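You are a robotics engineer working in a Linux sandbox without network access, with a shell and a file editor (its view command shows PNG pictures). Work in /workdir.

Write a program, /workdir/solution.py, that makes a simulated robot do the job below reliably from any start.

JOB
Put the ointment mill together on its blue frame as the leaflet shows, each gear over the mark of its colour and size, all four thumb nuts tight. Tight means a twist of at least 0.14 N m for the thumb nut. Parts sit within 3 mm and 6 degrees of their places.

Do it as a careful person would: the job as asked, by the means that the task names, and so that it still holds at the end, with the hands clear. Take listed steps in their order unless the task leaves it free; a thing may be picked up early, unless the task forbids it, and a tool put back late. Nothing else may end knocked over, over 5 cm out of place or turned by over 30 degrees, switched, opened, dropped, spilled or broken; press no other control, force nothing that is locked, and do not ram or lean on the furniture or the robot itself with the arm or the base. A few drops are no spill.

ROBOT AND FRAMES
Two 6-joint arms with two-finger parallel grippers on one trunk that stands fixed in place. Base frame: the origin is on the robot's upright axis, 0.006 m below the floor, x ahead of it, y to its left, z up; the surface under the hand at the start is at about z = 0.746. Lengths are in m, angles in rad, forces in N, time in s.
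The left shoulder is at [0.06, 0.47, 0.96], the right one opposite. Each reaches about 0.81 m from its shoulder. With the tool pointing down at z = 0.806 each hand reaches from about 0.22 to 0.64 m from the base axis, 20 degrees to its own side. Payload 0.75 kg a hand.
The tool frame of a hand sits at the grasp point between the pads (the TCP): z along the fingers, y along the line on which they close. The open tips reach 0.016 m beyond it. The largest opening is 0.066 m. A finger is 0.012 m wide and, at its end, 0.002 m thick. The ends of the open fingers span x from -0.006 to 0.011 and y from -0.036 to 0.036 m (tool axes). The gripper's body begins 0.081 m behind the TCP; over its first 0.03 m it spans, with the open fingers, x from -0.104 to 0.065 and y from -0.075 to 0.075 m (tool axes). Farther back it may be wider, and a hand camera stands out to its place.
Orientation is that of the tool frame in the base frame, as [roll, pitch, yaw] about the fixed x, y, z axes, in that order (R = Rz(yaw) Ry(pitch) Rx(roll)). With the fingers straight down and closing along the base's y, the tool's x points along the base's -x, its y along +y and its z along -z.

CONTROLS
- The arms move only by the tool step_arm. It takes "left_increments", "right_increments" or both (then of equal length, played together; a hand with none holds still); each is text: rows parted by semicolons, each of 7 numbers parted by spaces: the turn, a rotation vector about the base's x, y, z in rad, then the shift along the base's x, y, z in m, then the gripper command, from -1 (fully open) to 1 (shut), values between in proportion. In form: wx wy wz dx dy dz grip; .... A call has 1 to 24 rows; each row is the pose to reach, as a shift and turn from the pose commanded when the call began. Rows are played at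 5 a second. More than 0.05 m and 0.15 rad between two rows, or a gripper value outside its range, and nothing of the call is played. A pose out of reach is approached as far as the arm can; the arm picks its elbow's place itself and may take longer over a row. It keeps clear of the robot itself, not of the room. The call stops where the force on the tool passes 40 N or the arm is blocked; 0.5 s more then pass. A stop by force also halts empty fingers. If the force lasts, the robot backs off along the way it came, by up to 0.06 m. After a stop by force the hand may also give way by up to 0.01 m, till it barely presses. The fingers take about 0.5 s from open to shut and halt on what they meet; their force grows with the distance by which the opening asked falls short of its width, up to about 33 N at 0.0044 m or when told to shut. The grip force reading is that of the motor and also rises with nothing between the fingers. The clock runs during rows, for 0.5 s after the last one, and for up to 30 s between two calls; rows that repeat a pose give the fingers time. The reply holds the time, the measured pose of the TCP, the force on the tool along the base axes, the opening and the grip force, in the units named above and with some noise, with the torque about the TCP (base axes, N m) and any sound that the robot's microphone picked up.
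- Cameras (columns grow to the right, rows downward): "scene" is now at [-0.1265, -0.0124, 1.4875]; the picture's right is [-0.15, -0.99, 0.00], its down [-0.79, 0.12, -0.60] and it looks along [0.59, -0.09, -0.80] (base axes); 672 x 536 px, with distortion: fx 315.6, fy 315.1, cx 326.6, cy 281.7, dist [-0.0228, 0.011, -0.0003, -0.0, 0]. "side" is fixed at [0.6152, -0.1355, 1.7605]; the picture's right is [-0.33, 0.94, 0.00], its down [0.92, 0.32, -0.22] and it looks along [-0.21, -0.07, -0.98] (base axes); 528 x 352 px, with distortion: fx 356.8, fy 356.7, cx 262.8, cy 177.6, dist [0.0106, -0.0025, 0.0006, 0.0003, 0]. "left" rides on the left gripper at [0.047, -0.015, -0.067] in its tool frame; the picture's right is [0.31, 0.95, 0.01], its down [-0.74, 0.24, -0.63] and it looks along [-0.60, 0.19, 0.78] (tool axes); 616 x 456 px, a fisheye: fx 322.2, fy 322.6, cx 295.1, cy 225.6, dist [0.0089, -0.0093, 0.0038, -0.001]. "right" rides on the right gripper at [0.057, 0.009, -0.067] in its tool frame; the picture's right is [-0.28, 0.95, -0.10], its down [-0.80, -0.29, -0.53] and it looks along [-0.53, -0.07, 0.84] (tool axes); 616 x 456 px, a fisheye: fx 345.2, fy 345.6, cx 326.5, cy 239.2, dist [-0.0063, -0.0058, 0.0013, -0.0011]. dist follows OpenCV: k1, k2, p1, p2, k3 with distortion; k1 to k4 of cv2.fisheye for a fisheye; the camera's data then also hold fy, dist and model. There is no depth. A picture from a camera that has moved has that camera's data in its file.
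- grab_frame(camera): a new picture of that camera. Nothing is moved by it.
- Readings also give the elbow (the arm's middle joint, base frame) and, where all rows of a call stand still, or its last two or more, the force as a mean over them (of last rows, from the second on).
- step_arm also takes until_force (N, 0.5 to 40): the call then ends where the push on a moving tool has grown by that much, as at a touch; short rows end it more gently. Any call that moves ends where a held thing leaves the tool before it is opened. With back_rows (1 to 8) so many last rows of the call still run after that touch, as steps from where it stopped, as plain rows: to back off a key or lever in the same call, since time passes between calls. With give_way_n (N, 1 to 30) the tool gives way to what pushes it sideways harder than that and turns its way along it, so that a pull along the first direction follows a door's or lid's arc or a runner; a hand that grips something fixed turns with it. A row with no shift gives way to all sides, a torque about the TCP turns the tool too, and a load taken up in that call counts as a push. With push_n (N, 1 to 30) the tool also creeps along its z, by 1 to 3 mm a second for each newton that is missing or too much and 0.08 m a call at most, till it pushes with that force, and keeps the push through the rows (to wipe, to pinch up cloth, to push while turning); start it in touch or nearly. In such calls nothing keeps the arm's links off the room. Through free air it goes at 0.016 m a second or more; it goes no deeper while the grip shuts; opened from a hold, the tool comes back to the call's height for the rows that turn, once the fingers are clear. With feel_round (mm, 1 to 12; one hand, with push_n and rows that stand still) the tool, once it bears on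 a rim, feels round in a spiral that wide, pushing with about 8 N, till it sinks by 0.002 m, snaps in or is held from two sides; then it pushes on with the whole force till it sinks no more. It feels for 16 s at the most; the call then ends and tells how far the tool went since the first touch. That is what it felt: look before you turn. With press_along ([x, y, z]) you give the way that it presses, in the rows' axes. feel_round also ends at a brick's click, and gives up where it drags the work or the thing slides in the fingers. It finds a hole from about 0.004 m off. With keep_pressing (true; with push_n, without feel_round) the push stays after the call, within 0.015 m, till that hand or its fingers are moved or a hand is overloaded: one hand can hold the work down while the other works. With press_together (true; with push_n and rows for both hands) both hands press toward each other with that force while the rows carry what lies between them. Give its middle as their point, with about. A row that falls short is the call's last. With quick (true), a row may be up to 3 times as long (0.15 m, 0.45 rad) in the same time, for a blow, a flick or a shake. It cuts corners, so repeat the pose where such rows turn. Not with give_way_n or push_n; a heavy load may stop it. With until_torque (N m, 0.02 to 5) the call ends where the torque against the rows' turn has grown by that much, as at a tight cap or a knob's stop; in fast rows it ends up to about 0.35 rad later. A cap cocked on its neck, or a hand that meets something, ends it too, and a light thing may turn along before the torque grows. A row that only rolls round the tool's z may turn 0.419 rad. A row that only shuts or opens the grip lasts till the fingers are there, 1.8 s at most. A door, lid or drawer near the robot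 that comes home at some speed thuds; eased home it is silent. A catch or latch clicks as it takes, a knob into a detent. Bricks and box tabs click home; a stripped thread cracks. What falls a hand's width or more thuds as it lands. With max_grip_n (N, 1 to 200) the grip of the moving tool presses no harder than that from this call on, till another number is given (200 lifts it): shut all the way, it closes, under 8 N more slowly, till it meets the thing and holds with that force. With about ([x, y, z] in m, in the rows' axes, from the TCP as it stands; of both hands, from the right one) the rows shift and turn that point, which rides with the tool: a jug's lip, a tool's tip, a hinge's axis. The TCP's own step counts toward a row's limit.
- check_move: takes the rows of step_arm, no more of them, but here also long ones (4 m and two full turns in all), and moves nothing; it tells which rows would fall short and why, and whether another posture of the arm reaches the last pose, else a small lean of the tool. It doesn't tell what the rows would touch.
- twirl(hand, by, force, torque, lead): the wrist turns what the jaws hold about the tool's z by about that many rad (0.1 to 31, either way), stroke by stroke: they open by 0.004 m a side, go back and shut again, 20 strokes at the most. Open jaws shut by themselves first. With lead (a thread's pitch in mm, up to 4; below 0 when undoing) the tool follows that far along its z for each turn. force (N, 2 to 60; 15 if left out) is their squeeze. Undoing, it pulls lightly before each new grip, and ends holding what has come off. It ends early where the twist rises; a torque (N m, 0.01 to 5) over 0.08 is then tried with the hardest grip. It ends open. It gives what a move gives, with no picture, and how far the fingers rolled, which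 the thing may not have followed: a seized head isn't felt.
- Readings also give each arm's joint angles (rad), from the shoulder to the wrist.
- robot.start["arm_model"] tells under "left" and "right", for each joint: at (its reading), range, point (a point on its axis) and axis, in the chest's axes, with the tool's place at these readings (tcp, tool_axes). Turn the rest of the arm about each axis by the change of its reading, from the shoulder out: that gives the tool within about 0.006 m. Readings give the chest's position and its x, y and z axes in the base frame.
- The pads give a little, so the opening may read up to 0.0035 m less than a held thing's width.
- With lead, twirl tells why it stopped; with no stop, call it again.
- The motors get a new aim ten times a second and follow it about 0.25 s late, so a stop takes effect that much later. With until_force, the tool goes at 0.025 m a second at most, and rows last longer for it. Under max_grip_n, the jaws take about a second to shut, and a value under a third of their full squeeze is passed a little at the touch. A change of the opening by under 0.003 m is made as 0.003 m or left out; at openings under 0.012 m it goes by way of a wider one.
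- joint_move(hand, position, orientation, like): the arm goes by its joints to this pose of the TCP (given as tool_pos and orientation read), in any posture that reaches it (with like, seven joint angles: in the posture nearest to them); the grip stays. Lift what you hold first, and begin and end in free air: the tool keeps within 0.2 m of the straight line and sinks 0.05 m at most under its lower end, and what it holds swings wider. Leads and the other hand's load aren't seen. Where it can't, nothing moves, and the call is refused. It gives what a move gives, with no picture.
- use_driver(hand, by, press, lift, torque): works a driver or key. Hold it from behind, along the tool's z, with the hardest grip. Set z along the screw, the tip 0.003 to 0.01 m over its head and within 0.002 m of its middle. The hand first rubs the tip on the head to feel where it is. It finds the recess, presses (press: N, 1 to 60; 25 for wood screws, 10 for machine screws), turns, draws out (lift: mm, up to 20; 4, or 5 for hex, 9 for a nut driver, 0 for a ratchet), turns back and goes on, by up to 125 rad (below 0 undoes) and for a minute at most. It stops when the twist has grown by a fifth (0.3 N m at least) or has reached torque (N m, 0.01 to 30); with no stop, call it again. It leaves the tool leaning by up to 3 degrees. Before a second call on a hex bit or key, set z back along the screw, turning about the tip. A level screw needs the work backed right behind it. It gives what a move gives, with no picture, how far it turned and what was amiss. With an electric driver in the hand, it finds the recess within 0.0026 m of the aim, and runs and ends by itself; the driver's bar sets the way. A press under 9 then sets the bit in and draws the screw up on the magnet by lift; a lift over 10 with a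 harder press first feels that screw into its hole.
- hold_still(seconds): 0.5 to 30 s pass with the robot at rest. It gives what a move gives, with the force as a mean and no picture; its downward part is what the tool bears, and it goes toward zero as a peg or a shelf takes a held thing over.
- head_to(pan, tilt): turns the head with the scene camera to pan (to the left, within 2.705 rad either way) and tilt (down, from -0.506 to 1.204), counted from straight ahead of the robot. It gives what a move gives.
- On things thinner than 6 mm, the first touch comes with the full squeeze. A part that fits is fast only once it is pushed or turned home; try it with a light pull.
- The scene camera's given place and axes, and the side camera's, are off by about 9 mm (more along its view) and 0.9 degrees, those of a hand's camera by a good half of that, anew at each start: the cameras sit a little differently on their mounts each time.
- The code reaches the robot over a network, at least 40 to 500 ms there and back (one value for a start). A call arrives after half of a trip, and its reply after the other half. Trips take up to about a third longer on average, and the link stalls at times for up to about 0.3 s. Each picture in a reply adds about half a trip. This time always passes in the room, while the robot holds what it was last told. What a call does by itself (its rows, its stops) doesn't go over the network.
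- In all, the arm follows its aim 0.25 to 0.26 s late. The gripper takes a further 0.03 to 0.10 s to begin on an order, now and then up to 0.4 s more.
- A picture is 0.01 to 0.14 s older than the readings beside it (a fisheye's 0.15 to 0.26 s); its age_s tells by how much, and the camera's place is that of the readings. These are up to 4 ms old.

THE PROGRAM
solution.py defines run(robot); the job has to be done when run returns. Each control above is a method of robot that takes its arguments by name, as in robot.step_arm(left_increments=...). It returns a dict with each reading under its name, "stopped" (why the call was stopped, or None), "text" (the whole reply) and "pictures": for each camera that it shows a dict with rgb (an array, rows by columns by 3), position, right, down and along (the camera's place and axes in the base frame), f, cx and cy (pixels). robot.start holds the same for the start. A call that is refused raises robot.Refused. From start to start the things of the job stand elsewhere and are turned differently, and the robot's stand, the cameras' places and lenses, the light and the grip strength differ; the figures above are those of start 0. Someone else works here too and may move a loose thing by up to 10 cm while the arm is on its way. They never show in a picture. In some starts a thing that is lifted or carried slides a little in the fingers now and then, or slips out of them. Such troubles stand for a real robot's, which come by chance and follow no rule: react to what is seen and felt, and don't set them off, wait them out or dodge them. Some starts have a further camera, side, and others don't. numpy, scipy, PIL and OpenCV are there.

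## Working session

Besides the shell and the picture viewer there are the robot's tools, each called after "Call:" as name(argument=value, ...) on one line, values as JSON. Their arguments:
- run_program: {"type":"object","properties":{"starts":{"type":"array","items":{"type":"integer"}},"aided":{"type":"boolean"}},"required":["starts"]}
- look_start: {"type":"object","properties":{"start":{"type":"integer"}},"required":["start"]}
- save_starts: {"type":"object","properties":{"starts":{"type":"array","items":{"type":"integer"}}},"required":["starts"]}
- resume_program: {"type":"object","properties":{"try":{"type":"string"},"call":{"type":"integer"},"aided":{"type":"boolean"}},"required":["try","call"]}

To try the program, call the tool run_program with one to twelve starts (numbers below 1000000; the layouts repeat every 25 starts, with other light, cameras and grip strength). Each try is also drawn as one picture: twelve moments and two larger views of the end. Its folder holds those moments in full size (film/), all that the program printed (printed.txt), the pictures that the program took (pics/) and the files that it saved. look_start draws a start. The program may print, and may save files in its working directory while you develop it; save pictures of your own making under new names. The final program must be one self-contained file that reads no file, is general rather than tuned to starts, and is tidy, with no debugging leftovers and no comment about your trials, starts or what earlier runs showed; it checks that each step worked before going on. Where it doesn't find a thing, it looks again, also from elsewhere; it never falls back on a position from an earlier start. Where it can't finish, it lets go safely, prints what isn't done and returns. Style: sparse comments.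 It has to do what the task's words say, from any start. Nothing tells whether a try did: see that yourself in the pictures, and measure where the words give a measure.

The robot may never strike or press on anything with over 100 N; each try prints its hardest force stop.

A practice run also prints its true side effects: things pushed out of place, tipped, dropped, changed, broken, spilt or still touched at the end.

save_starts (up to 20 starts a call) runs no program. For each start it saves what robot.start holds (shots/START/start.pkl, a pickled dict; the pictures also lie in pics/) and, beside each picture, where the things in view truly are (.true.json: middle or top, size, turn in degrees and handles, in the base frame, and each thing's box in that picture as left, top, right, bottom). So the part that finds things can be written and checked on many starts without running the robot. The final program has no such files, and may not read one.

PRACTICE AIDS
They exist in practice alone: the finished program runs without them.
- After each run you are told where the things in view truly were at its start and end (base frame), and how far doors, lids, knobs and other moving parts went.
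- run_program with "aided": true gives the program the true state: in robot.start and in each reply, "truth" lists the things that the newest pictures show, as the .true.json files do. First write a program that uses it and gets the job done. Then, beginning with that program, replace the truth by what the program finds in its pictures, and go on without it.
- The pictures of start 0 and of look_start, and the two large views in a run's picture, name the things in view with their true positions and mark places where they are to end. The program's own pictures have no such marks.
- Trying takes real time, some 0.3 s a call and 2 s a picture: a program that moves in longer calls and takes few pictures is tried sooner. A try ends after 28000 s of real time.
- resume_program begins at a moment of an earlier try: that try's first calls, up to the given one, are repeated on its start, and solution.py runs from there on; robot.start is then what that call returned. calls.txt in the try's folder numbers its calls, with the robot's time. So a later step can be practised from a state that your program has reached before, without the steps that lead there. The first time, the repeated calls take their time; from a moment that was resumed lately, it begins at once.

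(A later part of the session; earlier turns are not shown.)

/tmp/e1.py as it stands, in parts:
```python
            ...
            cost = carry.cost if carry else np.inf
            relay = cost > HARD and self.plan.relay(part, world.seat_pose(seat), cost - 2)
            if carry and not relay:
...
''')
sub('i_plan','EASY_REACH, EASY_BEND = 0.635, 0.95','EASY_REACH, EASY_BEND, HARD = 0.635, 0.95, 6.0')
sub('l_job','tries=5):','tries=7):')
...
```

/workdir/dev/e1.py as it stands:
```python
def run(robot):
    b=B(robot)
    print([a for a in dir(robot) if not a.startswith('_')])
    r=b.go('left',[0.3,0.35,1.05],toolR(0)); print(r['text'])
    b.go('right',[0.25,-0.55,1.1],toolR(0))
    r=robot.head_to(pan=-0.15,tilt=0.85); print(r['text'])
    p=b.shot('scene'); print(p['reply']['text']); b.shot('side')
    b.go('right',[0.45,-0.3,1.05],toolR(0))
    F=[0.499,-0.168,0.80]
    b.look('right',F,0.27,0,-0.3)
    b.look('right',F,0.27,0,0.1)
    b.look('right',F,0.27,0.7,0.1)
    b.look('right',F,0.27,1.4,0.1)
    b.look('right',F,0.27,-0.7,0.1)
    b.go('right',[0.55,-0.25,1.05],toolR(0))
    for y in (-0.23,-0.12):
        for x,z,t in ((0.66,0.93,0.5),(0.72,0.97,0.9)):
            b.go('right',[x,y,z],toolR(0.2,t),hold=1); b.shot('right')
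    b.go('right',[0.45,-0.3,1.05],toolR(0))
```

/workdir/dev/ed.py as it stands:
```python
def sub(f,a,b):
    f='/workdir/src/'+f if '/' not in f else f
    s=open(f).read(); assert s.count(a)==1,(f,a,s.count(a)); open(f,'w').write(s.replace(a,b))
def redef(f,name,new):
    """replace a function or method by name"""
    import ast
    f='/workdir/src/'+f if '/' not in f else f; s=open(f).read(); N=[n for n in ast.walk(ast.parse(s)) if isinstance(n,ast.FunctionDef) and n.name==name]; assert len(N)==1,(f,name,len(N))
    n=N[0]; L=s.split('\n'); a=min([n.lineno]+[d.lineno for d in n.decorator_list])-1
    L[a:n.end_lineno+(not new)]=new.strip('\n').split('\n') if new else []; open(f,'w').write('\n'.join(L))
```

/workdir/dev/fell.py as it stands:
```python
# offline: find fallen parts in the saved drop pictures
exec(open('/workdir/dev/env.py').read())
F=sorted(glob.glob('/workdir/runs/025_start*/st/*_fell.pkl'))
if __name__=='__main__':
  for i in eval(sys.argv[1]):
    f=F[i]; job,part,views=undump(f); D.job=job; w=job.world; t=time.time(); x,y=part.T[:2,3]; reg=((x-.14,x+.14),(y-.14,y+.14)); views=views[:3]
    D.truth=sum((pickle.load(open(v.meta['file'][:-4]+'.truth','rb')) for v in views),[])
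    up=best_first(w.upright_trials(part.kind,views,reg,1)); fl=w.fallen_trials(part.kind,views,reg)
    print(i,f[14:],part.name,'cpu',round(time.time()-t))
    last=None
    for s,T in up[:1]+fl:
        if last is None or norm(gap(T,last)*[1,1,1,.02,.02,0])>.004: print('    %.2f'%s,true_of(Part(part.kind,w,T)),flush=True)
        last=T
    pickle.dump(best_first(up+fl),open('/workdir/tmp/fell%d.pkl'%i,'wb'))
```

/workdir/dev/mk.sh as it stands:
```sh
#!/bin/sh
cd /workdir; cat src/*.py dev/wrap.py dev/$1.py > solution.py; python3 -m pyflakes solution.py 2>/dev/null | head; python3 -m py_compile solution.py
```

```bash
cd /workdir; sed -i "s#f='/workdir/src/'+f if '/' not in f else f#f='/workdir/src/'+f.replace('.py','')+'.py' if '/' not in f else f#" dev/ed.py; sed -i 's/cost - 2)/cost \/ 2)/; s/0.635, 0.95, 6.0/0.635, 0.95, 2.4/' /tmp/e1.py; python3 /tmp/e1.py; dev/mk.sh s1; cat dev/env.py | head -20; (python3 dev/fell.py "range(0,23,2)" > tmp/fa.txt 2>&1 & python3 dev/fell.py "range(1,23,2)" > tmp/fb.txt 2>&1; wait); cat tmp/fa.txt tmp/fb.txt | cut -c1-110
```

```text
import os; os.environ['OMP_NUM_THREADS']=os.environ['OPENBLAS_NUM_THREADS']='1'
exec(open('/workdir/dev/off.py').read()); exec(compile(open('/workdir/dev/wrap.py').read(),'/workdir/dev/wrap.py','exec'))
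def ld(pat):
    r=undump(sorted(glob.glob('/workdir/runs/'+pat))[0]); D.job=r[0] if isinstance(r,tuple) else r; return r
   0     0 =track chute 0.31 ['0.27/466', 'p1.00'] moved [-0.8  1.4 -0.  -0.   0.   1.1] vs truth [ 14.7 -37.3
   0     0 =track chute 0.00 ['0.14/540', 'p0.43'] moved [-0.  0.  0. -0. -0. -0.] vs truth [ 49.2 -31.4  16.3
   0     0 =track chute 0.32 ['0.28/515', 'p1.00'] moved [ 0.8 -0.4  0.1  0.  -0.  -1.5] vs truth [-21.1  -8.2
   0     0 =track chute 0.00 ['0.15/438', 'p0.50'] moved [-0. -0.  0.  0. -0.  0.] vs truth [ -5.6 -72.1  16.3
   0     0 =track chute 0.00 ['0.10/471', 'p0.50'] moved [-0.  0.  0. -0. -0.  0.] vs truth [ 65.2 -57.7  16.3
   0     0 =track chute 0.00 ['0.16/521', 'p0.50'] moved [-0.  0.  0.  0. -0. -0.] vs truth [154.6 -82.2  16.3
   0     0 =track chute 0.00 ['0.10/465', 'p1.00'] moved [-0. -0.  0. -0. -0.  0.] vs truth [   1.1 -103.6   1
   0     0 =track chute 0.00 ['0.12/471', 'p0.50'] moved [-0.  0.  0.  0. -0. -0.] vs truth [ 69.6 -37.2  16.3
   0     0 =track chute 0.00 ['0.18/424', 'p1.00'] moved [-0.  0.  0.  0. -0.  0.] vs truth [ 49.1 -91.6  16.3
   0     0 =track chute 0.00 ['0.12/512', 'p1.00'] moved [-0.  0.  0. -0. -0. -0.] vs truth [130.8 -93.2  16.3
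   0     0 =track chute 0.00 ['0.16/462', 'p0.14'] moved [-0. -0.  0.  0.  0.  0.] vs truth [ 43.9 -65.7  16.3
   0     0 =track chute 0.37 ['0.33/372', 'p1.00'] moved [ 1.  -3.2 -0.  -0.   0.   3.7] vs truth [-36.4  -7. 
   0     0 =track chute 0.00 ['0.11/431', 'p1.00'] moved [-0.  0.  0. -0. -0. -0.] vs truth [ 72.3 -93.8  16.3
   0     0 =track chute 0.00 ['0.14/489', 'p0.50'] moved [-0.  0.  0.  0.  0.  0.] vs truth [ 113.7 -120.7   1
   0     0 =track chute 0.00 ['0.20/478', 'p0.33'] moved [-0.  0.  0.  0. -0.  0.] vs truth [65.4  1.2 16.3] y
   0     0 =track chute 0.00 ['0.08/504', 'p0.50'] moved [-0.  0.  0. -0. -0. -0.] vs truth [110.8 -48.2  16.3
   0     0 =track chute 0.60 ['0.75/599', 'p0.46'] moved [ 1.5 -0.1 -0.1  0.4 -0.  -0.2] vs truth [ 4.1 -0.1 -
   0     0 =track chute 0.00 ['0.44/553', 'p0.39'] moved [-0.  0.  0.  0.  0. -0.] vs truth [ 4.8  1.2 -0.3] y
   0     0 =track chute 0.60 ['0.74/598', 'p0.46'] moved [ -3.3   4.6 -11.3   0.2  -0.2  -0.2] vs truth [ 4.3 
   0     0 =track chute 0.00 ['0.47/564', 'p0.45'] moved [-0.  0.  0.  0.  0. -0.] vs truth [ 4.8 -3.8 11.7] y
   0     0 =track chute 0.30 ['0.27/466', 'p1.00'] moved [ 0.8  1.  -0.  -0.  -0.   2. ] vs truth [ 14.8 -37.2
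   0     0 =track chute 0.00 ['0.28/553', 'p1.00'] moved [-0.  0.  0.  0. -0.  0.] vs truth [ 18.8 -18.3  28.3
   0     0 =track chute 0.00 ['0.27/450', 'p0.71'] moved [-0.  0.  0. -0.  0.  0.] vs truth [ 19.  -20.3   7.1
   0     0 =track chute 0.00 ['0.31/466', 'p0.50'] moved [-0.  0.  0.  0.  0. -0.] vs truth [  3.8 -48.3  28.3
   0     0 =track chute 0.00 ['0.28/587', 'p0.42'] moved [-0.  0.  0.  0.  0. -0.] vs truth [ 27.  -25.    7.1
   0     0 =track chute 0.00 ['0.23/448', 'p0.40'] moved [-0. -0.  0. -0. -0. -0.] vs truth [  8.8 -68.3  40.3
   0     0 =track chute 0.00 ['0.38/550', 'p0.44'] moved [-0.  0.  0.  0. -0.  0.] vs truth [28.1  0.8 11.7] y
   0     0 =track chute 0.00 ['0.23/461', 'p0.33'] moved [-0.  0.  0.  0.  0.  0.] vs truth [ 18.8 -68.3  28.3
   0     0 =track chute 0.00 ['0.34/518', 'p0.14'] moved [-0.  0.  0.  0. -0.  0.] vs truth [ -3.1 -20.4   7.1
   0     0 =track chute 0.00 ['0.32/598', 'p0.62'] moved [-0. -0.  0.  0. -0. -0.] vs truth [ 13.8 -33.3  40.3
   0     0 =track chute 0.00 ['0.32/592', 'p0.38'] moved [-0.  0.  0.  0. -0.  0.] vs truth [ -8.8 -14.4   7.1
   0     0 =track chute 0.00 ['0.32/584', 'p0.09'] moved [-0.  0.  0.  0.  0.  0.] vs truth [-6.7 17.7 -0.3] y
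   0     0 =track chute 0.00 ['0.38/548', 'p0.45'] moved [-0.  0.  0.  0. -0. -0.] vs truth [6.5 0.3 7.1] yaw 
   0     0 =track chute 0.00 ['0.28/450', 'p0.71'] moved [-0.  0.  0. -0.  0.  0.] vs truth [ 19.  -20.3  19.1
   0     0 =track chute 0.00 ['0.20/480', 'p0.86'] moved [-0. -0.  0. -0. -0.  0.] vs truth [ 48.8 -33.3  28.3
   0     0 =track chute 0.00 ['0.36/512', 'p0.42'] moved [-0.  0.  0.  0. -0. -0.] vs truth [28.2  5.8 -0.3] y
   0     0 =track chute 0.00 ['0.25/606', 'p0.85'] moved [-0.  0.  0. -0.  0.  0.] vs truth [  7.8 -33.   11.7
   0     0 =track chute 0.00 ['0.28/577', 'p0.18'] moved [-0.  0.  0.  0.  0. -0.] vs truth [ 19.1 -12.2  -0.3
   0     0 =track chute 0.41 ['0.36/561', 'p0.89'] moved [ -2.8  10.3  -0.2  -0.    0.  -16.2] vs truth [-23.3
   0     0 =track chute 0.00 ['0.29/554', 'p0.71'] moved [-0.  0.  0.  0.  0. -0.] vs truth [ -3.6 -29.4  19.1
   0     0 =track chute 0.60 ['0.75/599', 'p0.46'] moved [ 0.  0.  0. -0. -0.  0.] vs truth [ 4.1 -0.1 -0.4] y
   0     0 =track chute 0.60 ['0.75/599', 'p0.46'] moved [-0.2  0.4 -0.8  0.1  0.1  0. ] vs truth [ 4.2 -0.2 -
   0     0 =track chute 0.42 ['0.37/568', 'p0.84'] moved [ 0.1  0.7 -0.   0.  -0.  -0.6] vs truth [-23.3   4.1
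   0     0 =track chute 0.31 ['0.27/467', 'p1.00'] moved [ 0.1  0.   0.  -0.  -0.   0.3] vs truth [ 15.  -37. 
   0     0 =track chute 0.00 ['0.44/552', 'p0.39'] moved [-0.  0.  0.  0.  0. -0.] vs truth [ 4.8  1.2 -0.3] y
   0     0 =track chute 0.00 ['0.46/552', 'p0.47'] moved [-0.  0.  0.  0.  0. -0.] vs truth [ 4.8 -3.8 11.7] y
   0     0 =track chute 0.00 ['0.29/544', 'p1.00'] moved [-0.  0.  0.  0. -0.  0.] vs truth [ 18.8 -18.3  28.3
   0     0 =track chute 0.00 ['0.26/465', 'p0.71'] moved [-0.  0.  0. -0.  0.  0.] vs truth [ 19.  -20.3   7.1
   0     0 =track chute 0.60 ['0.75/599', 'p0.46'] moved [-0.   0.1  0.  -0.  -0.   0. ] vs truth [ 4.1 -0.1 -
   0     0 =track chute 0.60 ['0.75/598', 'p0.46'] moved [-0.1  0.1 -0.1  0.1  0.  -0. ] vs truth [ 4.2 -0.2 -
   0     0 =track chute 0.42 ['0.37/566', 'p0.84'] moved [-0.1  0.2 -0.   0.  -0.  -0.3] vs truth [-23.4   4.3
   0     0 =track chute 0.30 ['0.27/467', 'p1.00'] moved [ 0.   0.1 -0.1 -0.  -0.   0.6] vs truth [ 15.  -36.7
   0     0 =track chute 0.00 ['0.42/556', 'p0.39'] moved [-0.  0.  0.  0.  0. -0.] vs truth [ 4.8  1.2 -0.3] y
0 025_start12/st/0189_fell.pkl chute cpu 27
    0.37 vs truth [-36.4  -7.   16.3] yaw -12/-118 tilt 0/63
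    0.56 vs truth [ 4.1 -0.1 -0.4] yaw -118/-118 tilt 63/63
    0.38 vs truth [-23.4   4.3  16.3] yaw -115/-118 tilt 0/63
    0.26 vs truth [ 15.  -36.7  16.3] yaw 18/-118 tilt 0/63
    -0.04 vs truth [ 4.8  1.2 -0.3] yaw 63/-118 tilt 83/63
   0     0 =track pot 0.84 ['0.85/366', 'p1.00'] moved [-2.3  2.9  0.1  0.   0.   0. ] vs truth [ 2.9 -0.5 -0.
   0     0 =track pot 0.00 ['0.18/345', 'p1.00'] moved [ 0. -0. -0.  0.  0.  0.] vs truth [-25.  -38.1  -0.3] 
   0     0 =track pot 0.00 ['0.17/305', 'p1.00'] moved [ 0. -0. -0.  0.  0.  0.] vs truth [-35.   16.9  -0.3] 
   0     0 =track pot 0.00 ['0.14/375', 'p1.00'] moved [ 0. -0. -0.  0.  0.  0.] vs truth [ 40.  -23.1  -0.3] 
   0     0 =track pot 0.00 ['0.13/328', 'p1.00'] moved [ 0. -0. -0.  0.  0.  0.] vs truth [-25.   46.9  -0.3] 
   0     0 =track pot 0.84 ['0.85/366', 'p1.00'] moved [-2.3  2.9  0.1  0.   0.   0. ] vs truth [ 2.9 -0.5 -0.
   0     0 =track pot 0.80 ['0.82/226', 'p1.00'] moved [-2.6  3.   1.  -0.5 -1.4 -0. ] vs truth [ 3.  -0.5  0.
   0     0 =track pot 0.84 ['0.86/365', 'p1.00'] moved [  2.6  -2.  -10.4  -0.1  -0.7   0. ] vs truth [ 2.7 -0
   0     0 =track pot 0.80 ['0.82/226', 'p1.00'] moved [ 2.  -1.8 -9.9 -0.5 -1.4 -0. ] vs truth [ 2.6 -0.3  2.
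   0     0 =track pot 0.33 ['0.45/367', 'p1.00'] moved [ 5.5  1.9 -6.9 -9.8 12.  -1.6] vs truth [ 0.8 -0.5  5.
   0     0 =track pot 0.40 ['0.53/239', 'p1.00'] moved [ 3.8  4.2 -6.5  0.4  1.9 -5.2] vs truth [ 3.5 -0.3  1.
   0     0 =track pot 0.00 ['0.40/356', 'p1.00'] moved [ 0. -0. -0.  0.  0.  0.] vs truth [ 0.   1.9 32.2] yaw
   0     0 =track pot 0.00 ['0.36/238', 'p1.00'] moved [ 0. -0. -0. -0. -0. -0.] vs truth [-15.    6.9  20.2] 
   0     0 =track pot 0.00 ['0.34/360', 'p1.00'] moved [ 0. -0. -0.  0.  0.  0.] vs truth [ 25.  -13.1   8.2] 
   0     0 =track pot 0.00 ['0.39/364', 'p1.00'] moved [ 0. -0. -0.  0.  0.  0.] vs truth [10.  -3.1 20.2] yaw
   0     0 =track pot 0.67 ['0.68/366', 'p1.00'] moved [ 20.9 -10.7 -17.9  -0.1  -0.1  -0. ] vs truth [0.6 1.5
   0     0 =track pot 0.00 ['0.27/225', 'p1.00'] moved [ 0. -0. -0. -0. -0. -0.] vs truth [-30.   21.9  32.2] 
   0     0 =track pot 0.70 ['0.72/229', 'p1.00'] moved [ -3.2   3.6 -19.9  -0.7   0.3   0. ] vs truth [2.  0. 
   0     0 =track pot 0.44 ['0.45/223', 'p1.00'] moved [ 17.7  -8.4 -12.   -3.7  -4.8   0. ] vs truth [-1.4  2
   0     0 =track pot 0.00 ['0.27/213', 'p1.00'] moved [ 0. -0. -0. -0.  0. -0.] vs truth [-25.   11.9  32.2] 
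   0     0 =track pot 0.00 ['0.17/252', 'p1.00'] moved [ 0. -0. -0.  0.  0. -0.] vs truth [-65.  -13.1  32.2] 
   0     0 =track pot 0.00 ['0.22/211', 'p1.00'] moved [ 0. -0. -0. -0. -0. -0.] vs truth [-25.  -28.1   8.2] 
   0     0 =track pot 0.00 ['0.35/293', 'p1.00'] moved [ 0. -0. -0.  0.  0. -0.] vs truth [-20.  -18.1  20.2] 
   0     0 =track pot 0.72 ['0.73/365', 'p1.00'] moved [  7.    3.3 -20.1  -0.6  -0.9  -0. ] vs truth [1.9 0.1
   0     0 =track pot 0.53 ['0.55/374', 'p1.00'] moved [ 29.6 -13.   -4.7   4.1  10.6  -0. ] vs truth [-3.   3
   0     0 =track pot 0.00 ['0.25/205', 'p1.00'] moved [ 0. -0. -0.  0.  0.  0.] vs truth [-35.  -33.1  11.7] 
   0     0 =track pot 0.00 ['0.23/206', 'p1.00'] moved [ 0. -0. -0.  0.  0.  0.] vs truth [-25.  -38.1  -0.3] 
   0     0 =track pot 0.00 ['0.28/200', 'p1.00'] moved [ 0. -0. -0.  0. -0.  0.] vs truth [-40.   11.9  20.2] 
   0     0 =track pot 0.60 ['0.69/231', 'p1.00'] moved [-29.9  16.6  -2.9   1.8   3.7   0.1] vs truth [ 4.8 -1
   0     0 =track pot 0.85 ['0.86/365', 'p1.00'] moved [ 0.   0.3 -1.   0.   0.  -0. ] vs truth [ 2.8 -0.5  0.
   0     0 =track pot 0.84 ['0.85/366', 'p1.00'] moved [-0.1  0.3  0.2  0.   0.   0. ] vs truth [ 2.8 -0.5 -0.
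   0     0 =track pot 0.80 ['0.82/226', 'p1.00'] moved [-0.2  0.3  0.1  0.  -0.  -0. ] vs truth [ 2.9 -0.4  0.
   0     0 =track pot 0.80 ['0.82/226', 'p1.00'] moved [ 0.   0.2 -1.   0.  -0.  -0. ] vs truth [ 2.8 -0.4  1.
   0     0 =track pot 0.84 ['0.86/365', 'p1.00'] moved [ 0.6 -0.  -3.1  0.5  0.2  0. ] vs truth [ 2.7 -0.5  1.
   0     0 =track pot 0.81 ['0.83/226', 'p1.00'] moved [ 0.  -0.1 -2.9  0.2 -1.7  0.1] vs truth [ 2.7 -0.4  1.
   0     0 =track pot 0.84 ['0.86/365', 'p1.00'] moved [ 2.  -1.5 -4.9  0.1 -0.6 -0. ] vs truth [ 2.5 -0.3  1.
   0     0 =track pot 0.63 ['0.70/235', 'p1.00'] moved [-0.6  1.3  1.1 -1.2  1.9  0.1] vs truth [ 3.8 -0.5 -1.
   0     0 =track pot 0.85 ['0.86/365', 'p1.00'] moved [-0.1  0.3 -0.2  0.1  0.  -0. ] vs truth [ 2.9 -0.5  0.
   0     0 =track pot 0.85 ['0.86/365', 'p1.00'] moved [-0.   0.3 -0.6  0.   0.  -0. ] vs truth [ 2.8 -0.5  0.
   0     0 =track pot 0.85 ['0.86/365', 'p1.00'] moved [ 0.1  0.2 -1.  -0.  -0.1 -0. ] vs truth [ 2.8 -0.5  0.
   0     0 =track pot 0.84 ['0.85/366', 'p1.00'] moved [-0.1  0.3  0.1  0.   0.   0. ] vs truth [ 2.8 -0.5 -0.
   0     0 =track pot 0.80 ['0.82/226', 'p1.00'] moved [-0.   0.2 -0.7  0.  -0.1 -0. ] vs truth [ 2.8 -0.4  1.
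2 025_start12/st/0259_fell.pkl pot cpu 9
    0.84 vs truth [ 2.9 -0.5 -0.3] yaw 0/175 tilt 0/0
    0.76 vs truth [ 2.8 -0.4  1. ] yaw -42/175 tilt 178/0
   0     0 =track drive roller 0.79 ['0.80/705', 'p0.90', '0.65/765', 'p0.74', '0.65/734', 'p0.69', '0.69/702'
   0     0 =track drive roller 0.79 ['0.64/725', 'p0.65', '0.64/754', 'p0.68', '0.62/771', 'p0.72', '0.80/705'
   0     0 =track drive roller 0.79 ['0.69/746', 'p0.84', '0.80/707', 'p0.90', '0.62/780', 'p0.69', '0.65/720'
   0     0 =track drive roller 0.79 ['0.76/627', 'p0.69', '0.62/757', 'p0.69', '0.64/709', 'p0.65', '0.64/750'
   0     0 =track drive roller 0.80 ['0.64/749', 'p0.68', '0.62/779', 'p0.68', '0.80/705', 'p0.90', '0.80/709'
   0     0 =track drive roller 0.79 ['0.65/720', 'p0.68', '0.69/690', 'p0.65', '0.67/728', 'p0.65', '0.77/605'
   0     0 =track drive roller 0.61 ['0.62/781', 'p0.66'] moved [ 2.1  3.  -6.  -2.1  6.4 -1. ] vs truth [5.1 
   0     0 =track drive roller 0.79 ['0.62/780', 'p0.65', '0.65/719', 'p0.65', '0.69/689', 'p0.65', '0.67/727'
   0     0 =track drive roller 0.79 ['0.62/757', 'p0.69', '0.64/712', 'p0.65', '0.64/748', 'p0.68', '0.62/781'
   0     0 =track drive roller 0.79 ['0.40/735', 'p0.47', '0.40/633', 'p0.38', '0.46/603', 'p0.41', '0.39/651'
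   0     0 =track drive roller 0.46 ['0.47/651', 'p0.64', '0.44/691', 'p0.26', '0.38/623', 'p0.08', '0.41/660'
   0     0 =track drive roller 0.00 ['0.40/691', 'p0.05', '0.72/685', 'p0.05', '0.45/707', 'p0.05', '0.40/716'
   0     0 =track drive roller 0.00 ['0.47/666', 'p0.05', '0.45/686', 'p0.05', '0.56/757', 'p0.05', '0.40/681'
   0     0 =track drive roller 0.00 ['0.29/602', 'p0.20', '0.29/611', 'p0.11', '0.29/626', 'p0.07', '0.27/618'
   0     0 =track drive roller 0.00 ['0.27/556', 'p0.05', '0.29/554', 'p0.07', '0.29/537', 'p0.06', '0.28/499'
   0     0 =track drive roller 0.00 ['0.42/630', 'p0.05', '0.40/624', 'p0.05', '0.42/655', 'p0.05', '0.45/693'
   0     0 =track drive roller 0.77 ['0.59/690', 'p0.65', '0.49/757', 'p0.52', '0.64/724', 'p0.68', '0.69/701'
   0     0 =track drive roller 0.00 ['0.33/439', 'p0.08', '0.34/477', 'p0.09', '0.32/428', 'p0.08', '0.31/453'
   0     0 =track drive roller 0.00 ['0.27/580', 'p0.08', '0.28/592', 'p0.07', '0.27/489', 'p0.13', '0.26/566'
   0     0 =track drive roller 0.00 ['0.20/651', 'p0.10', '0.23/651', 'p0.08', '0.24/659', 'p0.09', '0.22/683'
   0     0 =track drive roller 0.00 ['0.23/644', 'p0.08', '0.23/662', 'p0.08', '0.21/566', 'p0.06', '0.21/629'
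   0     0 =track drive roller 0.00 ['0.24/635', 'p0.04', '0.21/614', 'p0.04', '0.21/616', 'p0.04', '0.22/582'
   0     0 =track drive roller 0.00 ['0.23/607', 'p0.05', '0.25/620', 'p0.04', '0.23/611', 'p0.04', '0.22/628'
   0     0 =track drive roller 0.00 ['0.29/622', 'p0.11', '0.27/630', 'p0.10', '0.26/592', 'p0.11', '0.25/548'
   0     0 =track drive roller 0.79 ['0.80/706', 'p0.88', '0.65/765', 'p0.71', '0.65/732', 'p0.73', '0.70/689'
   0     0 =track drive roller 0.79 ['0.80/706', 'p0.88', '0.64/768', 'p0.71', '0.64/731', 'p0.73', '0.70/690'
   0     0 =track drive roller 0.79 ['0.80/706', 'p0.88', '0.65/764', 'p0.71', '0.64/732', 'p0.71', '0.69/687'
   0     0 =track drive roller 0.79 ['0.80/706', 'p0.88', '0.65/764', 'p0.71', '0.64/732', 'p0.73', '0.70/690'
   0     0 =track drive roller 0.79 ['0.80/706', 'p0.88', '0.65/764', 'p0.71', '0.65/731', 'p0.69', '0.69/688'
   0     0 =track drive roller 0.79 ['0.80/706', 'p0.88', '0.65/765', 'p0.71', '0.65/732', 'p0.69', '0.69/686'
   0     0 =track drive roller 0.79 ['0.80/706', 'p0.90', '0.65/764', 'p0.71', '0.65/731', 'p0.69', '0.70/689'
   0     0 =track drive roller 0.79 ['0.80/706', 'p0.88', '0.65/764', 'p0.71', '0.64/731', 'p0.71', '0.70/690'
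   0     0 =track drive roller 0.80 ['0.80/706', 'p0.88', '0.63/770', 'p0.71', '0.64/732', 'p0.65', '0.69/685'
< truncated lines 142-1014 >
...ed [ 0.  0.  0.  0. -0.  0.] vs truth [-87.6  58.3  17.2
   0     0 =track chute 0.00 ['0.09/529', 'p0.29'] moved [ 0. -0.  0. -0.  0.  0.] vs truth [-40.1 114.4  17.2
   0     0 =track chute 0.00 ['0.14/514', 'p0.60'] moved [-0.  0.  0.  0.  0.  0.] vs truth [-16.   86.6  17.2
   0     0 =track chute 0.00 ['0.13/508', 'p0.25'] moved [-0.  0.  0.  0. -0. -0.] vs truth [-15.1 114.4  17.2
   0     0 =track chute 0.00 ['0.11/488', 'p0.40'] moved [ 0. -0.  0. -0. -0. -0.] vs truth [-71.  101.6  17.2
   0     0 =track chute 0.00 ['0.15/414', 'p1.00'] moved [ 0.  0.  0. -0. -0. -0.] vs truth [-126.     1.6   1
   0     0 =track chute 0.00 ['0.12/536', 'p0.10'] moved [ 0.  0.  0. -0. -0. -0.] vs truth [104.2 149.8  17.2
   0     0 =track chute 0.75 ['0.66/522', 'p0.97'] moved [-0.8  2.   0.8  0.  -0.5 -0.7] vs truth [-3.9 -0.8  
   0     0 =track chute 0.00 ['0.25/480', 'p0.80'] moved [-0.  0.  0. -0. -0.  0.] vs truth [-4.  -2.3 -0.1] y
   0     0 =track chute 0.41 ['0.36/461', 'p0.97'] moved [-0.7  1.3  1.1  1.5  4.3 -0.9] vs truth [-6.3 -1.7 1
   0     0 =track chute 0.00 ['0.25/502', 'p1.00'] moved [-0.  0.  0. -0.  0. -0.] vs truth [-20.3 -16.   11.9
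   0     0 =track chute 0.00 ['0.26/517', 'p1.00'] moved [-0.  0.  0. -0.  0. -0.] vs truth [-25.3 -16.   23.9
   0     0 =track chute 0.31 ['0.27/496', 'p1.00'] moved [ 1.7 -1.   0.   0.  -0.   5.3] vs truth [-23.9  -8.9
   0     0 =track chute 0.33 ['0.29/527', 'p0.97'] moved [-0.7  0.4  1.4  1.5  6.5 -0.9] vs truth [-19.1  11.7
   0     0 =track chute 0.00 ['0.22/479', 'p0.95'] moved [-0.  0.  0.  0. -0.  0.] vs truth [-21.5 -20.2   7.5
   0     0 =track chute 0.74 ['0.65/522', 'p0.97'] moved [  3.9   6.8 -10.7  -0.   -0.3  -0.7] vs truth [-4.3 
   0     0 =track chute 0.00 ['0.33/459', 'p0.94'] moved [-0.  0.  0. -0.  0. -0.] vs truth [-18.4  12.1   7.5
   0     0 =track chute 0.31 ['0.27/391', 'p0.98'] moved [-1.5 -1.5  2.2  1.2 -0.5  2. ] vs truth [-8.2 -3.4  
   0     0 =track chute 0.00 ['0.25/523', 'p1.00'] moved [-0.  0.  0. -0. -0. -0.] vs truth [-25.2 -17.2  29.2
   0     0 =track chute 0.39 ['0.34/459', 'p0.92'] moved [ 0.7  3.1 -2.8  4.7  5.1  0.3] vs truth [-10.    0.1
   0     0 =track chute 0.00 ['0.25/533', 'p0.93'] moved [-0.  0.  0. -0.  0. -0.] vs truth [-24.3 -19.5  23.8
   0     0 =track chute 0.35 ['0.31/467', 'p1.00'] moved [-1.4  3.2 -0.9 -1.3 -7.3 -6.8] vs truth [-7.7 -6.3 1
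   0     0 =track chute 0.00 ['0.22/459', 'p1.00'] moved [-0.  0.  0.  0.  0.  0.] vs truth [-10.6 -26.1  -0.1
   0     0 =track chute 0.36 ['0.32/427', 'p0.95'] moved [-5.4 -0.8 -0.2 -2.4 -4.  -0.3] vs truth [-24.   -6.6
   0     0 =track chute 0.00 ['0.30/475', 'p0.91'] moved [-0.  0.  0.  0. -0.  0.] vs truth [-11.2   6.3   7.5
   0     0 =track chute 0.00 ['0.25/472', 'p0.77'] moved [-0.  0.  0.  0. -0.  0.] vs truth [-38.8 -20.2  19.5
   0     0 =track chute 0.00 ['0.26/491', 'p1.00'] moved [ 0.  0.  0. -0.  0. -0.] vs truth [-20.2  16.6  -0.1
   0     0 =track chute 0.00 ['0.24/531', 'p0.70'] moved [-0.  0.  0. -0.  0. -0.] vs truth [-32.4 -12.   19.5
   0     0 =track chute 0.00 ['0.26/588', 'p0.88'] moved [-0.  0.  0.  0.  0.  0.] vs truth [-16.9 -19.1  19.5
   0     0 =track chute 0.00 ['0.20/539', 'p0.89'] moved [-0.  0.  0. -0. -0. -0.] vs truth [-29.1  -6.9  11.9
   0     0 =track chute 0.00 ['0.22/604', 'p0.55'] moved [ 0.  0.  0.  0. -0. -0.] vs truth [-30.2 -42.2  29.2
   0     0 =track chute 0.74 ['0.66/521', 'p0.97'] moved [ 0.1  0.2  0.2  0.  -0.  -0. ] vs truth [-3.9 -0.8  
   0     0 =track chute 0.75 ['0.66/521', 'p1.00'] moved [ 0.6  0.3 -0.5  0.1 -0.2  0. ] vs truth [-4.  -0.8  
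   0     0 =track chute 0.42 ['0.37/478', 'p0.95'] moved [-0.4  0.3  0.6 -5.7 -0.7 -2.2] vs truth [-6.5 -1.9 1
   0     0 =track chute 0.40 ['0.35/452', 'p0.95'] moved [ 0.8 -1.  -1.6  0.5  0.3  0.2] vs truth [-9.2 -0.8 1
   0     0 =track chute 0.35 ['0.32/424', 'p0.93'] moved [-0.2  0.2 -0.  -0.8 -1.5 -1.6] vs truth [-23.7  -7. 
   0     0 =track chute 0.35 ['0.31/474', 'p0.98'] moved [ 0.1  0.7 -0.5 -2.9  0.1 -0.7] vs truth [-7.7 -5.6 1
   0     0 =track chute 0.33 ['0.29/526', 'p0.97'] moved [-0.2 -0.1  0.4  0.   0.7 -0.1] vs truth [-18.9  11.6
   0     0 =track chute 0.31 ['0.28/390', 'p0.98'] moved [ 0.1 -0.2  0.4 -1.3  0.4 -0. ] vs truth [-8.3 -3.6 1
   0     0 =track chute 0.74 ['0.65/521', 'p0.97'] moved [ 0.3  0.2  0.   0.  -0.   0. ] vs truth [-4.  -0.8  
   0     0 =track chute 0.74 ['0.66/521', 'p0.97'] moved [ 0.2  0.2  0.1  0.  -0.  -0. ] vs truth [-3.9 -0.8  
   0     0 =track chute 0.42 ['0.37/480', 'p0.95'] moved [-0.3  0.1  0.2 -0.3  0.  -0.2] vs truth [-6.6 -1.8 1
   0     0 =track chute 0.39 ['0.34/449', 'p0.95'] moved [ 0.3 -0.2 -0.7 -0.  -0.2 -0.2] vs truth [-9.  -1.1 1
   0     0 =track chute 0.31 ['0.30/414', 'p0.95'] moved [ 0.4 -0.3 -0.5  1.6  0.5 -0.1] vs truth [-23.8  -6.3
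17 025_start8/st/0147_fell.pkl chute cpu 25
    0.33 vs truth [-23.5  -9.9  17.2] yaw -91/89 tilt 0/63
    0.70 vs truth [-3.9 -0.8  0.8] yaw 89/89 tilt 63/63
    0.38 vs truth [-6.6 -1.8 11.3] yaw -91/89 tilt 87/63
    0.35 vs truth [-9.  -1.1 15.9] yaw -78/89 tilt 88/63
    0.27 vs truth [-23.8  -6.3   4.4] yaw 24/89 tilt 152/63
   0     0 =track pot 0.82 ['0.83/356', 'p1.00'] moved [ 0.2 -1.3  0.4 -0.  -0.  -0. ] vs truth [-2.5 -0.5 -0.
   0     0 =track pot 0.82 ['0.83/355', 'p1.00'] moved [ 25.2 -11.    0.6  -0.   -0.   -0.1] vs truth [-3.8 -0
   0     0 =track pot 0.82 ['0.83/355', 'p1.00'] moved [  0.2 -26.2   0.5  -0.   -0.   -0. ] vs truth [-2.7  0
   0     0 =track pot 0.00 ['0.19/330', 'p1.00'] moved [-0.  0.  0. -0.  0.  0.] vs truth [-47.8  10.4  -0.2] 
   0     0 =track pot 0.00 ['0.12/369', 'p1.00'] moved [-0.  0.  0. -0.  0.  0.] vs truth [-22.8 -44.6  -0.2] 
   0     0 =track pot 0.82 ['0.83/356', 'p1.00'] moved [ 0.2 -1.3  0.4 -0.  -0.  -0. ] vs truth [-2.5 -0.5 -0.
   0     0 =track pot 0.77 ['0.79/212', 'p1.00'] moved [ 0.  -0.9  0.9 -1.2 -1.4  0. ] vs truth [-2.2 -0.7  0.
   0     0 =track pot 0.82 ['0.83/350', 'p1.00'] moved [  5.3  -0.9 -10.5  -0.5  -0.7  -0. ] vs truth [-2.8 -0
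   0     0 =track pot 0.76 ['0.78/212', 'p1.00'] moved [  4.8  -0.4 -10.   -1.1  -1.2   0. ] vs truth [-2.8 -0
   0     0 =track pot 0.40 ['0.53/243', 'p1.00'] moved [ 4.  -0.7 -2.1  2.7 11.6 -1.1] vs truth [-4.3 -0.5  3.
   0     0 =track pot 0.00 ['0.39/310', 'p0.98'] moved [-0.  0.  0.  0.  0.  0.] vs truth [-7.8  0.4 32.7] yaw
   0     0 =track pot 0.00 ['0.37/239', 'p0.99'] moved [ 0.  0. -0. -0.  0. -0.] vs truth [-7.8 -4.6 20.7] yaw
   0     0 =track pot 0.64 ['0.71/220', 'p1.00'] moved [  0.1   4.7 -19.9   1.9   2.1   0. ] vs truth [-3.4  0
   0     0 =track pot 0.00 ['0.25/197', 'p1.00'] moved [-0.  0.  0. -0. -0. -0.] vs truth [-42.8  10.4  32.7] 
   0     0 =track pot 0.72 ['0.77/351', 'p1.00'] moved [  5.2  -0.4 -21.4  -0.6  -0.8  -0. ] vs truth [-3. -0.
   0     0 =track pot 0.38 ['0.42/237', 'p1.00'] moved [-2.7 -4.4 -3.5 12.3 -0.8  6.9] vs truth [-3.5 11.4 13.
   0     0 =track pot 0.00 ['0.29/192', 'p1.00'] moved [-0.  0.  0.  0.  0. -0.] vs truth [-17.8  45.4   8.7] 
   0     0 =track pot 0.00 ['0.25/258', 'p1.00'] moved [-0.  0.  0. -0.  0. -0.] vs truth [-27.8   0.4  32.7] 
   0     0 =track pot 0.69 ['0.75/351', 'p1.00'] moved [  4.9 -20.  -21.   -0.4  -0.3  -0. ] vs truth [-3.2  0
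   0     0 =track pot 0.81 ['0.83/353', 'p1.00'] moved [ 25.  -10.6 -10.3  -0.3  -0.3  -0.1] vs truth [-3.7  0
   0     0 =track pot 0.77 ['0.79/212', 'p1.00'] moved [24.9 -5.7  1.2 -1.2 -1.5 -0.1] vs truth [-3.2 -0.5  1.
   0     0 =track pot 0.00 ['0.31/230', 'p0.94'] moved [-0. -0.  0.  0.  0. -0.] vs truth [-7.8 40.4 20.7] yaw
   0     0 =track pot 0.42 ['0.43/205', 'p1.00'] moved [32.9 -3.1 -1.3  0.1 -3.8 -6.5] vs truth [-11.2   0.7  
   0     0 =track pot 0.00 ['0.34/225', 'p0.97'] moved [ 0.  0. -0. -0.  0.  0.] vs truth [-27.8  15.4  20.7] 
   0     0 =track pot 0.75 ['0.78/212', 'p1.00'] moved [ 24.7 -10.2  -9.8  -1.1  -1.2  -0.1] vs truth [-3.6 -0
   0     0 =track pot 0.00 ['0.36/203', 'p0.99'] moved [ 0.  0.  0. -0. -0. -0.] vs truth [-27.8   5.4  23.8] 
   0     0 =track pot 0.82 ['0.83/355', 'p1.00'] moved [ 25.2 -11.1   0.5  -0.   -0.   -0.1] vs truth [-3.4 -0
   0     0 =track pot 0.00 ['0.14/256', 'p1.00'] moved [ 0.  0.  0. -0.  0. -0.] vs truth [-42.8 -29.6   8.7] 
   0     0 =track pot 0.00 ['0.22/205', 'p1.00'] moved [-0. -0.  0. -0. -0.  0.] vs truth [-37.8  30.4  32.7] 
   0     0 =track pot 0.82 ['0.84/350', 'p1.00'] moved [ 0.3 -0.4 -0.8 -0.1 -0.2  0. ] vs truth [-2.5 -0.5  0.
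   0     0 =track pot 0.82 ['0.83/356', 'p1.00'] moved [-0.1 -0.3  0.4 -0.  -0.  -0. ] vs truth [-2.5 -0.5 -0.
   0     0 =track pot 0.82 ['0.83/355', 'p1.00'] moved [ 0.8 -0.6  0.4 -0.  -0.  -0. ] vs truth [-2.6 -0.5 -0.
   0     0 =track pot 0.82 ['0.84/350', 'p1.00'] moved [ 1.2 -0.7 -0.9 -0.2 -0.5 -0. ] vs truth [-2.6 -0.5  0.
   0     0 =track pot 0.77 ['0.79/212', 'p1.00'] moved [-0.2 -0.1 -0.  -0.  -0.   0. ] vs truth [-2.2 -0.7  0.
   0     0 =track pot 0.77 ['0.79/212', 'p1.00'] moved [ 0.8 -0.3 -0.1 -0.   0.1 -0. ] vs truth [-2.4 -0.7  1.
   0     0 =track pot 0.77 ['0.79/212', 'p1.00'] moved [ 0.3 -0.3 -1.1 -0.1 -0.2  0. ] vs truth [-2.4 -0.6  1.
   0     0 =track pot 0.77 ['0.79/212', 'p1.00'] moved [ 1.  -0.6 -1.2 -0.1 -0.1  0. ] vs truth [-2.5 -0.6  1.
   0     0 =track pot 0.82 ['0.84/350', 'p1.00'] moved [-0.  -0.2 -0.2 -0.  -0.   0. ] vs truth [-2.4 -0.6  0.
   0     0 =track pot 0.82 ['0.84/350', 'p1.00'] moved [ 0.1 -0.3 -0.2 -0.  -0.1  0. ] vs truth [-2.5 -0.6  0.
   0     0 =track pot 0.82 ['0.83/356', 'p1.00'] moved [-0.1 -0.3  0.3 -0.  -0.  -0. ] vs truth [-2.5 -0.5 -0.
   0     0 =track pot 0.82 ['0.83/356', 'p1.00'] moved [ 0.  -0.3  0.3 -0.  -0.  -0. ] vs truth [-2.6 -0.5 -0.
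   0     0 =track pot 0.77 ['0.79/212', 'p1.00'] moved [-0.2 -0.1 -0.1 -0.   0.   0. ] vs truth [-2.2 -0.7  0.
19 025_start8/st/0214_fell.pkl pot cpu 8
    0.82 vs truth [-2.5 -0.5 -0.2] yaw -0/-52 tilt 0/0
    0.73 vs truth [-2.2 -0.7  0.9] yaw -80/-52 tilt 178/0
   0     0 =track thumb nut 0.73 ['0.75/201', 'p0.98'] moved [-2.3 -0.7 -0.4 -0.1  0.  -0. ] vs truth [-4.4 -0
   0     0 =track thumb nut 0.38 ['0.39/217', 'p0.71'] moved [ 1.6 -1.5  0.  -0.   0.  -0. ] vs truth [ 80.3 -
   0     0 =track thumb nut 0.87 ['0.90/144', 'p0.85'] moved [ 8.9 -2.9  0.2  0.  -0.  -0. ] vs truth [-2.8  0
   0     0 =track thumb nut 0.88 ['0.92/122', 'p0.94'] moved [ 7.2 -3.3  0.1  0.  -0.  -0. ] vs truth [-2.5 -0
   0     0 =track thumb nut 0.00 ['0.35/213', 'p0.44'] moved [-0. -0.  0.  0.  0.  0.] vs truth [73.6 -7.  -0.
   0     0 =track thumb nut 0.82 ['0.84/261', 'p1.00'] moved [ 0.  -0.3  0.3 -0.  -1.2  0. ] vs truth [-2.2 -0
   0     0 =track thumb nut 0.73 ['0.75/201', 'p0.98'] moved [-2.4 -0.7 -0.4 -0.1  0.  -0. ] vs truth [-4.4 -0
   0     0 =track thumb nut 0.66 ['0.78/202', 'p1.00'] moved [ 5.2  1.  -6.4  8.4 -2.5  5.9] vs truth [-2.4 -1
   0     0 =track thumb nut 0.48 ['0.61/222', 'p0.99'] moved [ 2.4 -0.5 -5.1  0.2 -3.9  0.4] vs truth [-0.1 -0
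   0     0 =track thumb nut 0.81 ['0.82/262', 'p1.00'] moved [  9.   -0.5 -10.2  -0.1  -1.4  -0. ] vs truth [-
   0     0 =track thumb nut 0.55 ['0.61/231', 'p1.00'] moved [ 4.7 -1.7 -3.  -0.5  1.  -2.1] vs truth [-7.7 -2
   0     0 =track thumb nut 0.38 ['0.51/203', 'p0.90'] moved [ 1.5 -1.9 -1.9  1.4  4.2  2.9] vs truth [-11.3  
   0     0 =track thumb nut 0.76 ['0.81/202', 'p0.98'] moved [  8.7  -0.7 -14.4  -0.8  -0.1  -0. ] vs truth [-
   0     0 =track thumb nut 0.44 ['0.54/205', 'p0.90'] moved [ 1.7 -1.4 -5.2  2.6 -5.9  1.6] vs truth [-10.4  
   0     0 =track thumb nut 0.00 ['0.41/209', 'p0.67'] moved [-0. -0.  0.  0.  0.  0.] vs truth [ 48.6 -37.   
   0     0 =track thumb nut 0.40 ['0.53/261', 'p0.96'] moved [ 12.8   3.4 -13.3  -1.4  -1.9  -0. ] vs truth [-
   0     0 =track thumb nut 0.31 ['0.44/202', 'p0.68'] moved [ 5.5 -2.8 -1.7  1.1  2.8 -0. ] vs truth [-16.7  
   0     0 =track thumb nut 0.34 ['0.48/202', 'p0.64'] moved [ 4.1  1.5 -1.5 -1.4 -4.2 -3.9] vs truth [ 48.1 -
   0     0 =track thumb nut 0.00 ['0.40/211', 'p0.61'] moved [-0.  0.  0.  0. -0.  0.] vs truth [-27.4  -5.   
   0     0 =track thumb nut 0.00 ['0.43/172', 'p0.67'] moved [-0.  0.  0.  0. -0. -0.] vs truth [ 45.3 -51.6  
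   0     0 =track thumb nut 0.38 ['0.39/217', 'p0.71'] moved [ 1.6 -1.6  0.  -0.   0.  -0. ] vs truth [ 80.3 -
   0     0 =track thumb nut 0.00 ['0.42/209', 'p0.68'] moved [-0. -0.  0. -0. -0. -0.] vs truth [ 54.2 -35.4  
   0     0 =track thumb nut 0.00 ['0.42/209', 'p0.60'] moved [-0. -0.  0.  0. -0. -0.] vs truth [-26.8  -3.4  
   0     0 =track thumb nut 0.00 ['0.39/209', 'p0.66'] moved [-0.  0.  0.  0.  0.  0.] vs truth [ 63.6 -37.   
   0     0 =track thumb nut 0.00 ['0.46/238', 'p0.46'] moved [-0.  0.  0.  0. -0. -0.] vs truth [ 43.6 -37.   
   0     0 =track thumb nut 0.32 ['0.45/242', 'p0.69'] moved [-1.3 -2.1 -1.1  0.1 -3.4  0.1] vs truth [ 37.3 -
   0     0 =track thumb nut 0.00 ['0.35/203', 'p0.76'] moved [-0.  0.  0. -0.  0.  0.] vs truth [ 74.2 -53.7  
   0     0 =track thumb nut 0.00 ['0.41/172', 'p0.62'] moved [-0.  0.  0.  0. -0.  0.] vs truth [ 53.6 -57.   
   0     0 =track thumb nut 0.00 ['0.37/263', 'p0.61'] moved [-0. -0.  0.  0.  0. -0.] vs truth [ 53.6 -37.   
   0     0 =track thumb nut 0.82 ['0.84/261', 'p1.00'] moved [ 0.   0.2  0.1  0.1 -0.1  0. ] vs truth [-2.2 -0
   0     0 =track thumb nut 0.82 ['0.84/262', 'p1.00'] moved [ 0.9  0.  -1.1 -0.1  0.1 -0. ] vs truth [-2.5 -0
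   0     0 =track thumb nut 0.75 ['0.85/201', 'p1.00'] moved [ 1.3 -0.1 -1.8 -0.1 -0.8  0. ] vs truth [-2.6 -0
   0     0 =track thumb nut 0.73 ['0.76/201', 'p0.98'] moved [-0.3 -0.6 -0.4 -0.1  0.  -0. ] vs truth [-4.4 -0
   0     0 =track thumb nut 0.66 ['0.80/188', 'p1.00'] moved [ 0.7  0.6 -1.1  2.3  0.5  0.7] vs truth [-1.8 -1
   0     0 =track thumb nut 0.55 ['0.62/222', 'p1.00'] moved [ 0.3 -0.  -0.7  1.5 -3.2  0.7] vs truth [-7.6 -2
   0     0 =track thumb nut 0.55 ['0.69/221', 'p0.99'] moved [ 0.3  0.2 -2.1 -0.2  7.6  0.7] vs truth [ 0.4 -0
   0     0 =track thumb nut 0.49 ['0.55/199', 'p0.94'] moved [ 0.7  0.2 -1.5  0.1 -0.6  1.3] vs truth [-9.6 -1
   0     0 =track thumb nut 0.82 ['0.84/261', 'p1.00'] moved [ 0.   0.3  0.1  0.  -0.   0. ] vs truth [-2.2 -0
   0     0 =track thumb nut 0.82 ['0.84/261', 'p1.00'] moved [ 0.3  0.2 -0.2  0.1  0.   0. ] vs truth [-2.4 -0
   0     0 =track thumb nut 0.74 ['0.85/201', 'p1.00'] moved [ 0.4  0.1 -0.4  0.1 -0.2  0. ] vs truth [-2.3 -0
   0     0 =track thumb nut 0.74 ['0.76/201', 'p0.98'] moved [-0.3 -0.6 -0.4 -0.1  0.  -0. ] vs truth [-4.4 -0
   0     0 =track thumb nut 0.66 ['0.81/187', 'p1.00'] moved [ 0.3  0.3 -0.3  0.6  0.1  0.2] vs truth [-1.6 -1
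21 025_start8/st/0282_fell.pkl thumb nut cpu 8
    0.88 vs truth [-2.5 -0.5 -0.1] yaw 0/169 tilt 0/0
    0.78 vs truth [-2.4 -0.6  0.3] yaw -8/34 tilt 179/180
    0.70 vs truth [-4.4 -0.1 -0.5] yaw 0/34 tilt 0/180
    0.70 vs truth [-2.3 -0.6 -4.8] yaw 0/34 tilt 1/180
    0.62 vs truth [-1.6 -1.7 -3.9] yaw 115/34 tilt 36/180
```

```bash
cd /workdir; echo "if not os.environ.get('V'): D.out=open(os.devnull,'w')" >> dev/env.py; cat tmp/fa.txt tmp/fb.txt | grep -v "=track" | awk '/_fell/{printf "\n%s %s %s cpu%s:", $1,$3,$4,$NF; n=0; next} {n++; if(n<=3){gsub(/vs truth/,""); gsub(/ +/," "); gsub(/yaw [^ ]+ /,""); printf " |%s", $0}}' | sort -n | cut -c1-170
```

```text
0 chute cpu cpu27: | 0.37 [-36.4 -7. 16.3] tilt 0/63 | 0.56 [ 4.1 -0.1 -0.4] tilt 63/63 | 0.38 [-23.4 4.3 16.3] tilt 0/63
1 hopper cpu cpu22: | 0.32 [-0.2 0.9 5.4] tilt 0/70 | 0.69 [ 5.8 0.4 -0.7] tilt 71/70 | 0.69 [ 5.8 0.4 -0.7] tilt 71/70
2 pot cpu cpu9: | 0.84 [ 2.9 -0.5 -0.3] tilt 0/0 | 0.76 [ 2.8 -0.4 1. ] tilt 178/0
3 guard cpu cpu24: | 0.81 [ 4. 0.3 -0.9] tilt 0/0 | 0.37 [-35.5 -10.1 -0.9] tilt 0/0
4 drive roller cpu73: | 0.76 [2.3 1.7 0. ] tilt 45/47
5 hopper cpu cpu21: | 0.71 [-4.7 -0.8 0.6] tilt 0/0 | 0.32 [ 4.3 -5.7 -8.5] tilt 69/0
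6 pot cpu cpu7: | 0.75 [-0.7 -1.4 -0. ] tilt 0/0 | 0.62 [-0.8 -2.9 -2.5] tilt 173/0 | 0.61 [-3.5 -1.5 3.6] tilt 10/0
7 thumb nut cpu8: | 0.90 [-0.4 -2.9 0.5] tilt 0/0 | 0.67 [ 0.1 -4.2 1.3] tilt 40/0 | 0.63 [-0.7 -2.8 5.6] tilt 174/0
8 clamp bar cpu28: | 0.86 [-4.7 -5.8 0.7] tilt 0/0
9 guard cpu cpu25: | 0.30 [ 36.5 -28.9 37.5] tilt 0/84 | 0.82 [-6.2 -6. -1. ] tilt 80/80
10 thumb nut cpu8: | 0.90 [-0. -4.5 0.5] tilt 0/0 | 0.85 [-0.4 -2.9 0.5] tilt 3/0 | 0.83 [ 0. -4.5 0.5] tilt 0/0
11 outlet roller cpu77: | 0.57 [-3.9 -5.2 3.9] tilt 1/74 | 0.67 [-3. -5.4 -6.5] tilt 165/74 | 0.66 [ 0.5 -6.7 0.5] tilt 75/74
12 chute cpu cpu25: | 0.34 [ 16.1 -17.6 15.7] tilt 0/63 | 0.73 [-4. 0.8 0.1] tilt 62/63 | 0.44 [-2.7 1.7 4.3] tilt 84/63
13 hopper cpu cpu21: | 0.00 [-30.5 19.3 6.4] tilt 0/70 | 0.71 [-3.8 0.4 0.1] tilt 71/70 | 0.71 [-3.8 0.4 0.1] tilt 71/70
14 pot cpu cpu9: | 0.00 [-6.3 -1.1 -8.2] tilt 0/90 | 0.61 [-4.8 -0.2 -0.2] tilt 90/90 | 0.58 [-4.2 -0.1 -1.2] tilt 89/90
15 guard cpu cpu24: | 0.80 [-3.5 -0.2 -0.2] tilt 0/0 | 0.73 [-3.9 -0. -0.5] tilt 88/87
16 drive roller cpu58: | 0.72 [-4.4 0.3 -1.4] tilt 1/0
17 chute cpu cpu25: | 0.33 [-23.5 -9.9 17.2] tilt 0/63 | 0.70 [-3.9 -0.8 0.8] tilt 63/63 | 0.38 [-6.6 -1.8 11.3] tilt 87/63
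18 hopper cpu cpu21: | 0.00 [ 3.5 -9.7 6.7] tilt 0/70 | 0.70 [-2.6 -0. 0.3] tilt 70/70 | 0.70 [-2.6 -0. 0.3] tilt 70/70
19 pot cpu cpu8: | 0.82 [-2.5 -0.5 -0.2] tilt 0/0 | 0.73 [-2.2 -0.7 0.9] tilt 178/0
20 thumb nut cpu8: | 0.90 [-2.7 -0.5 -0.1] tilt 0/0 | 0.68 [-1.3 -0. 0.9] tilt 44/0 | 0.62 [-2.5 -0.5 4.9] tilt 178/0
21 thumb nut cpu8: | 0.88 [-2.5 -0.5 -0.1] tilt 0/0 | 0.78 [-2.4 -0.6 0.3] tilt 179/180 | 0.70 [-4.4 -0.1 -0.5] tilt 0/180
22 outlet roller cpu61: | 0.79 [-3.1 -1.5 -0.5] tilt 3/3
```

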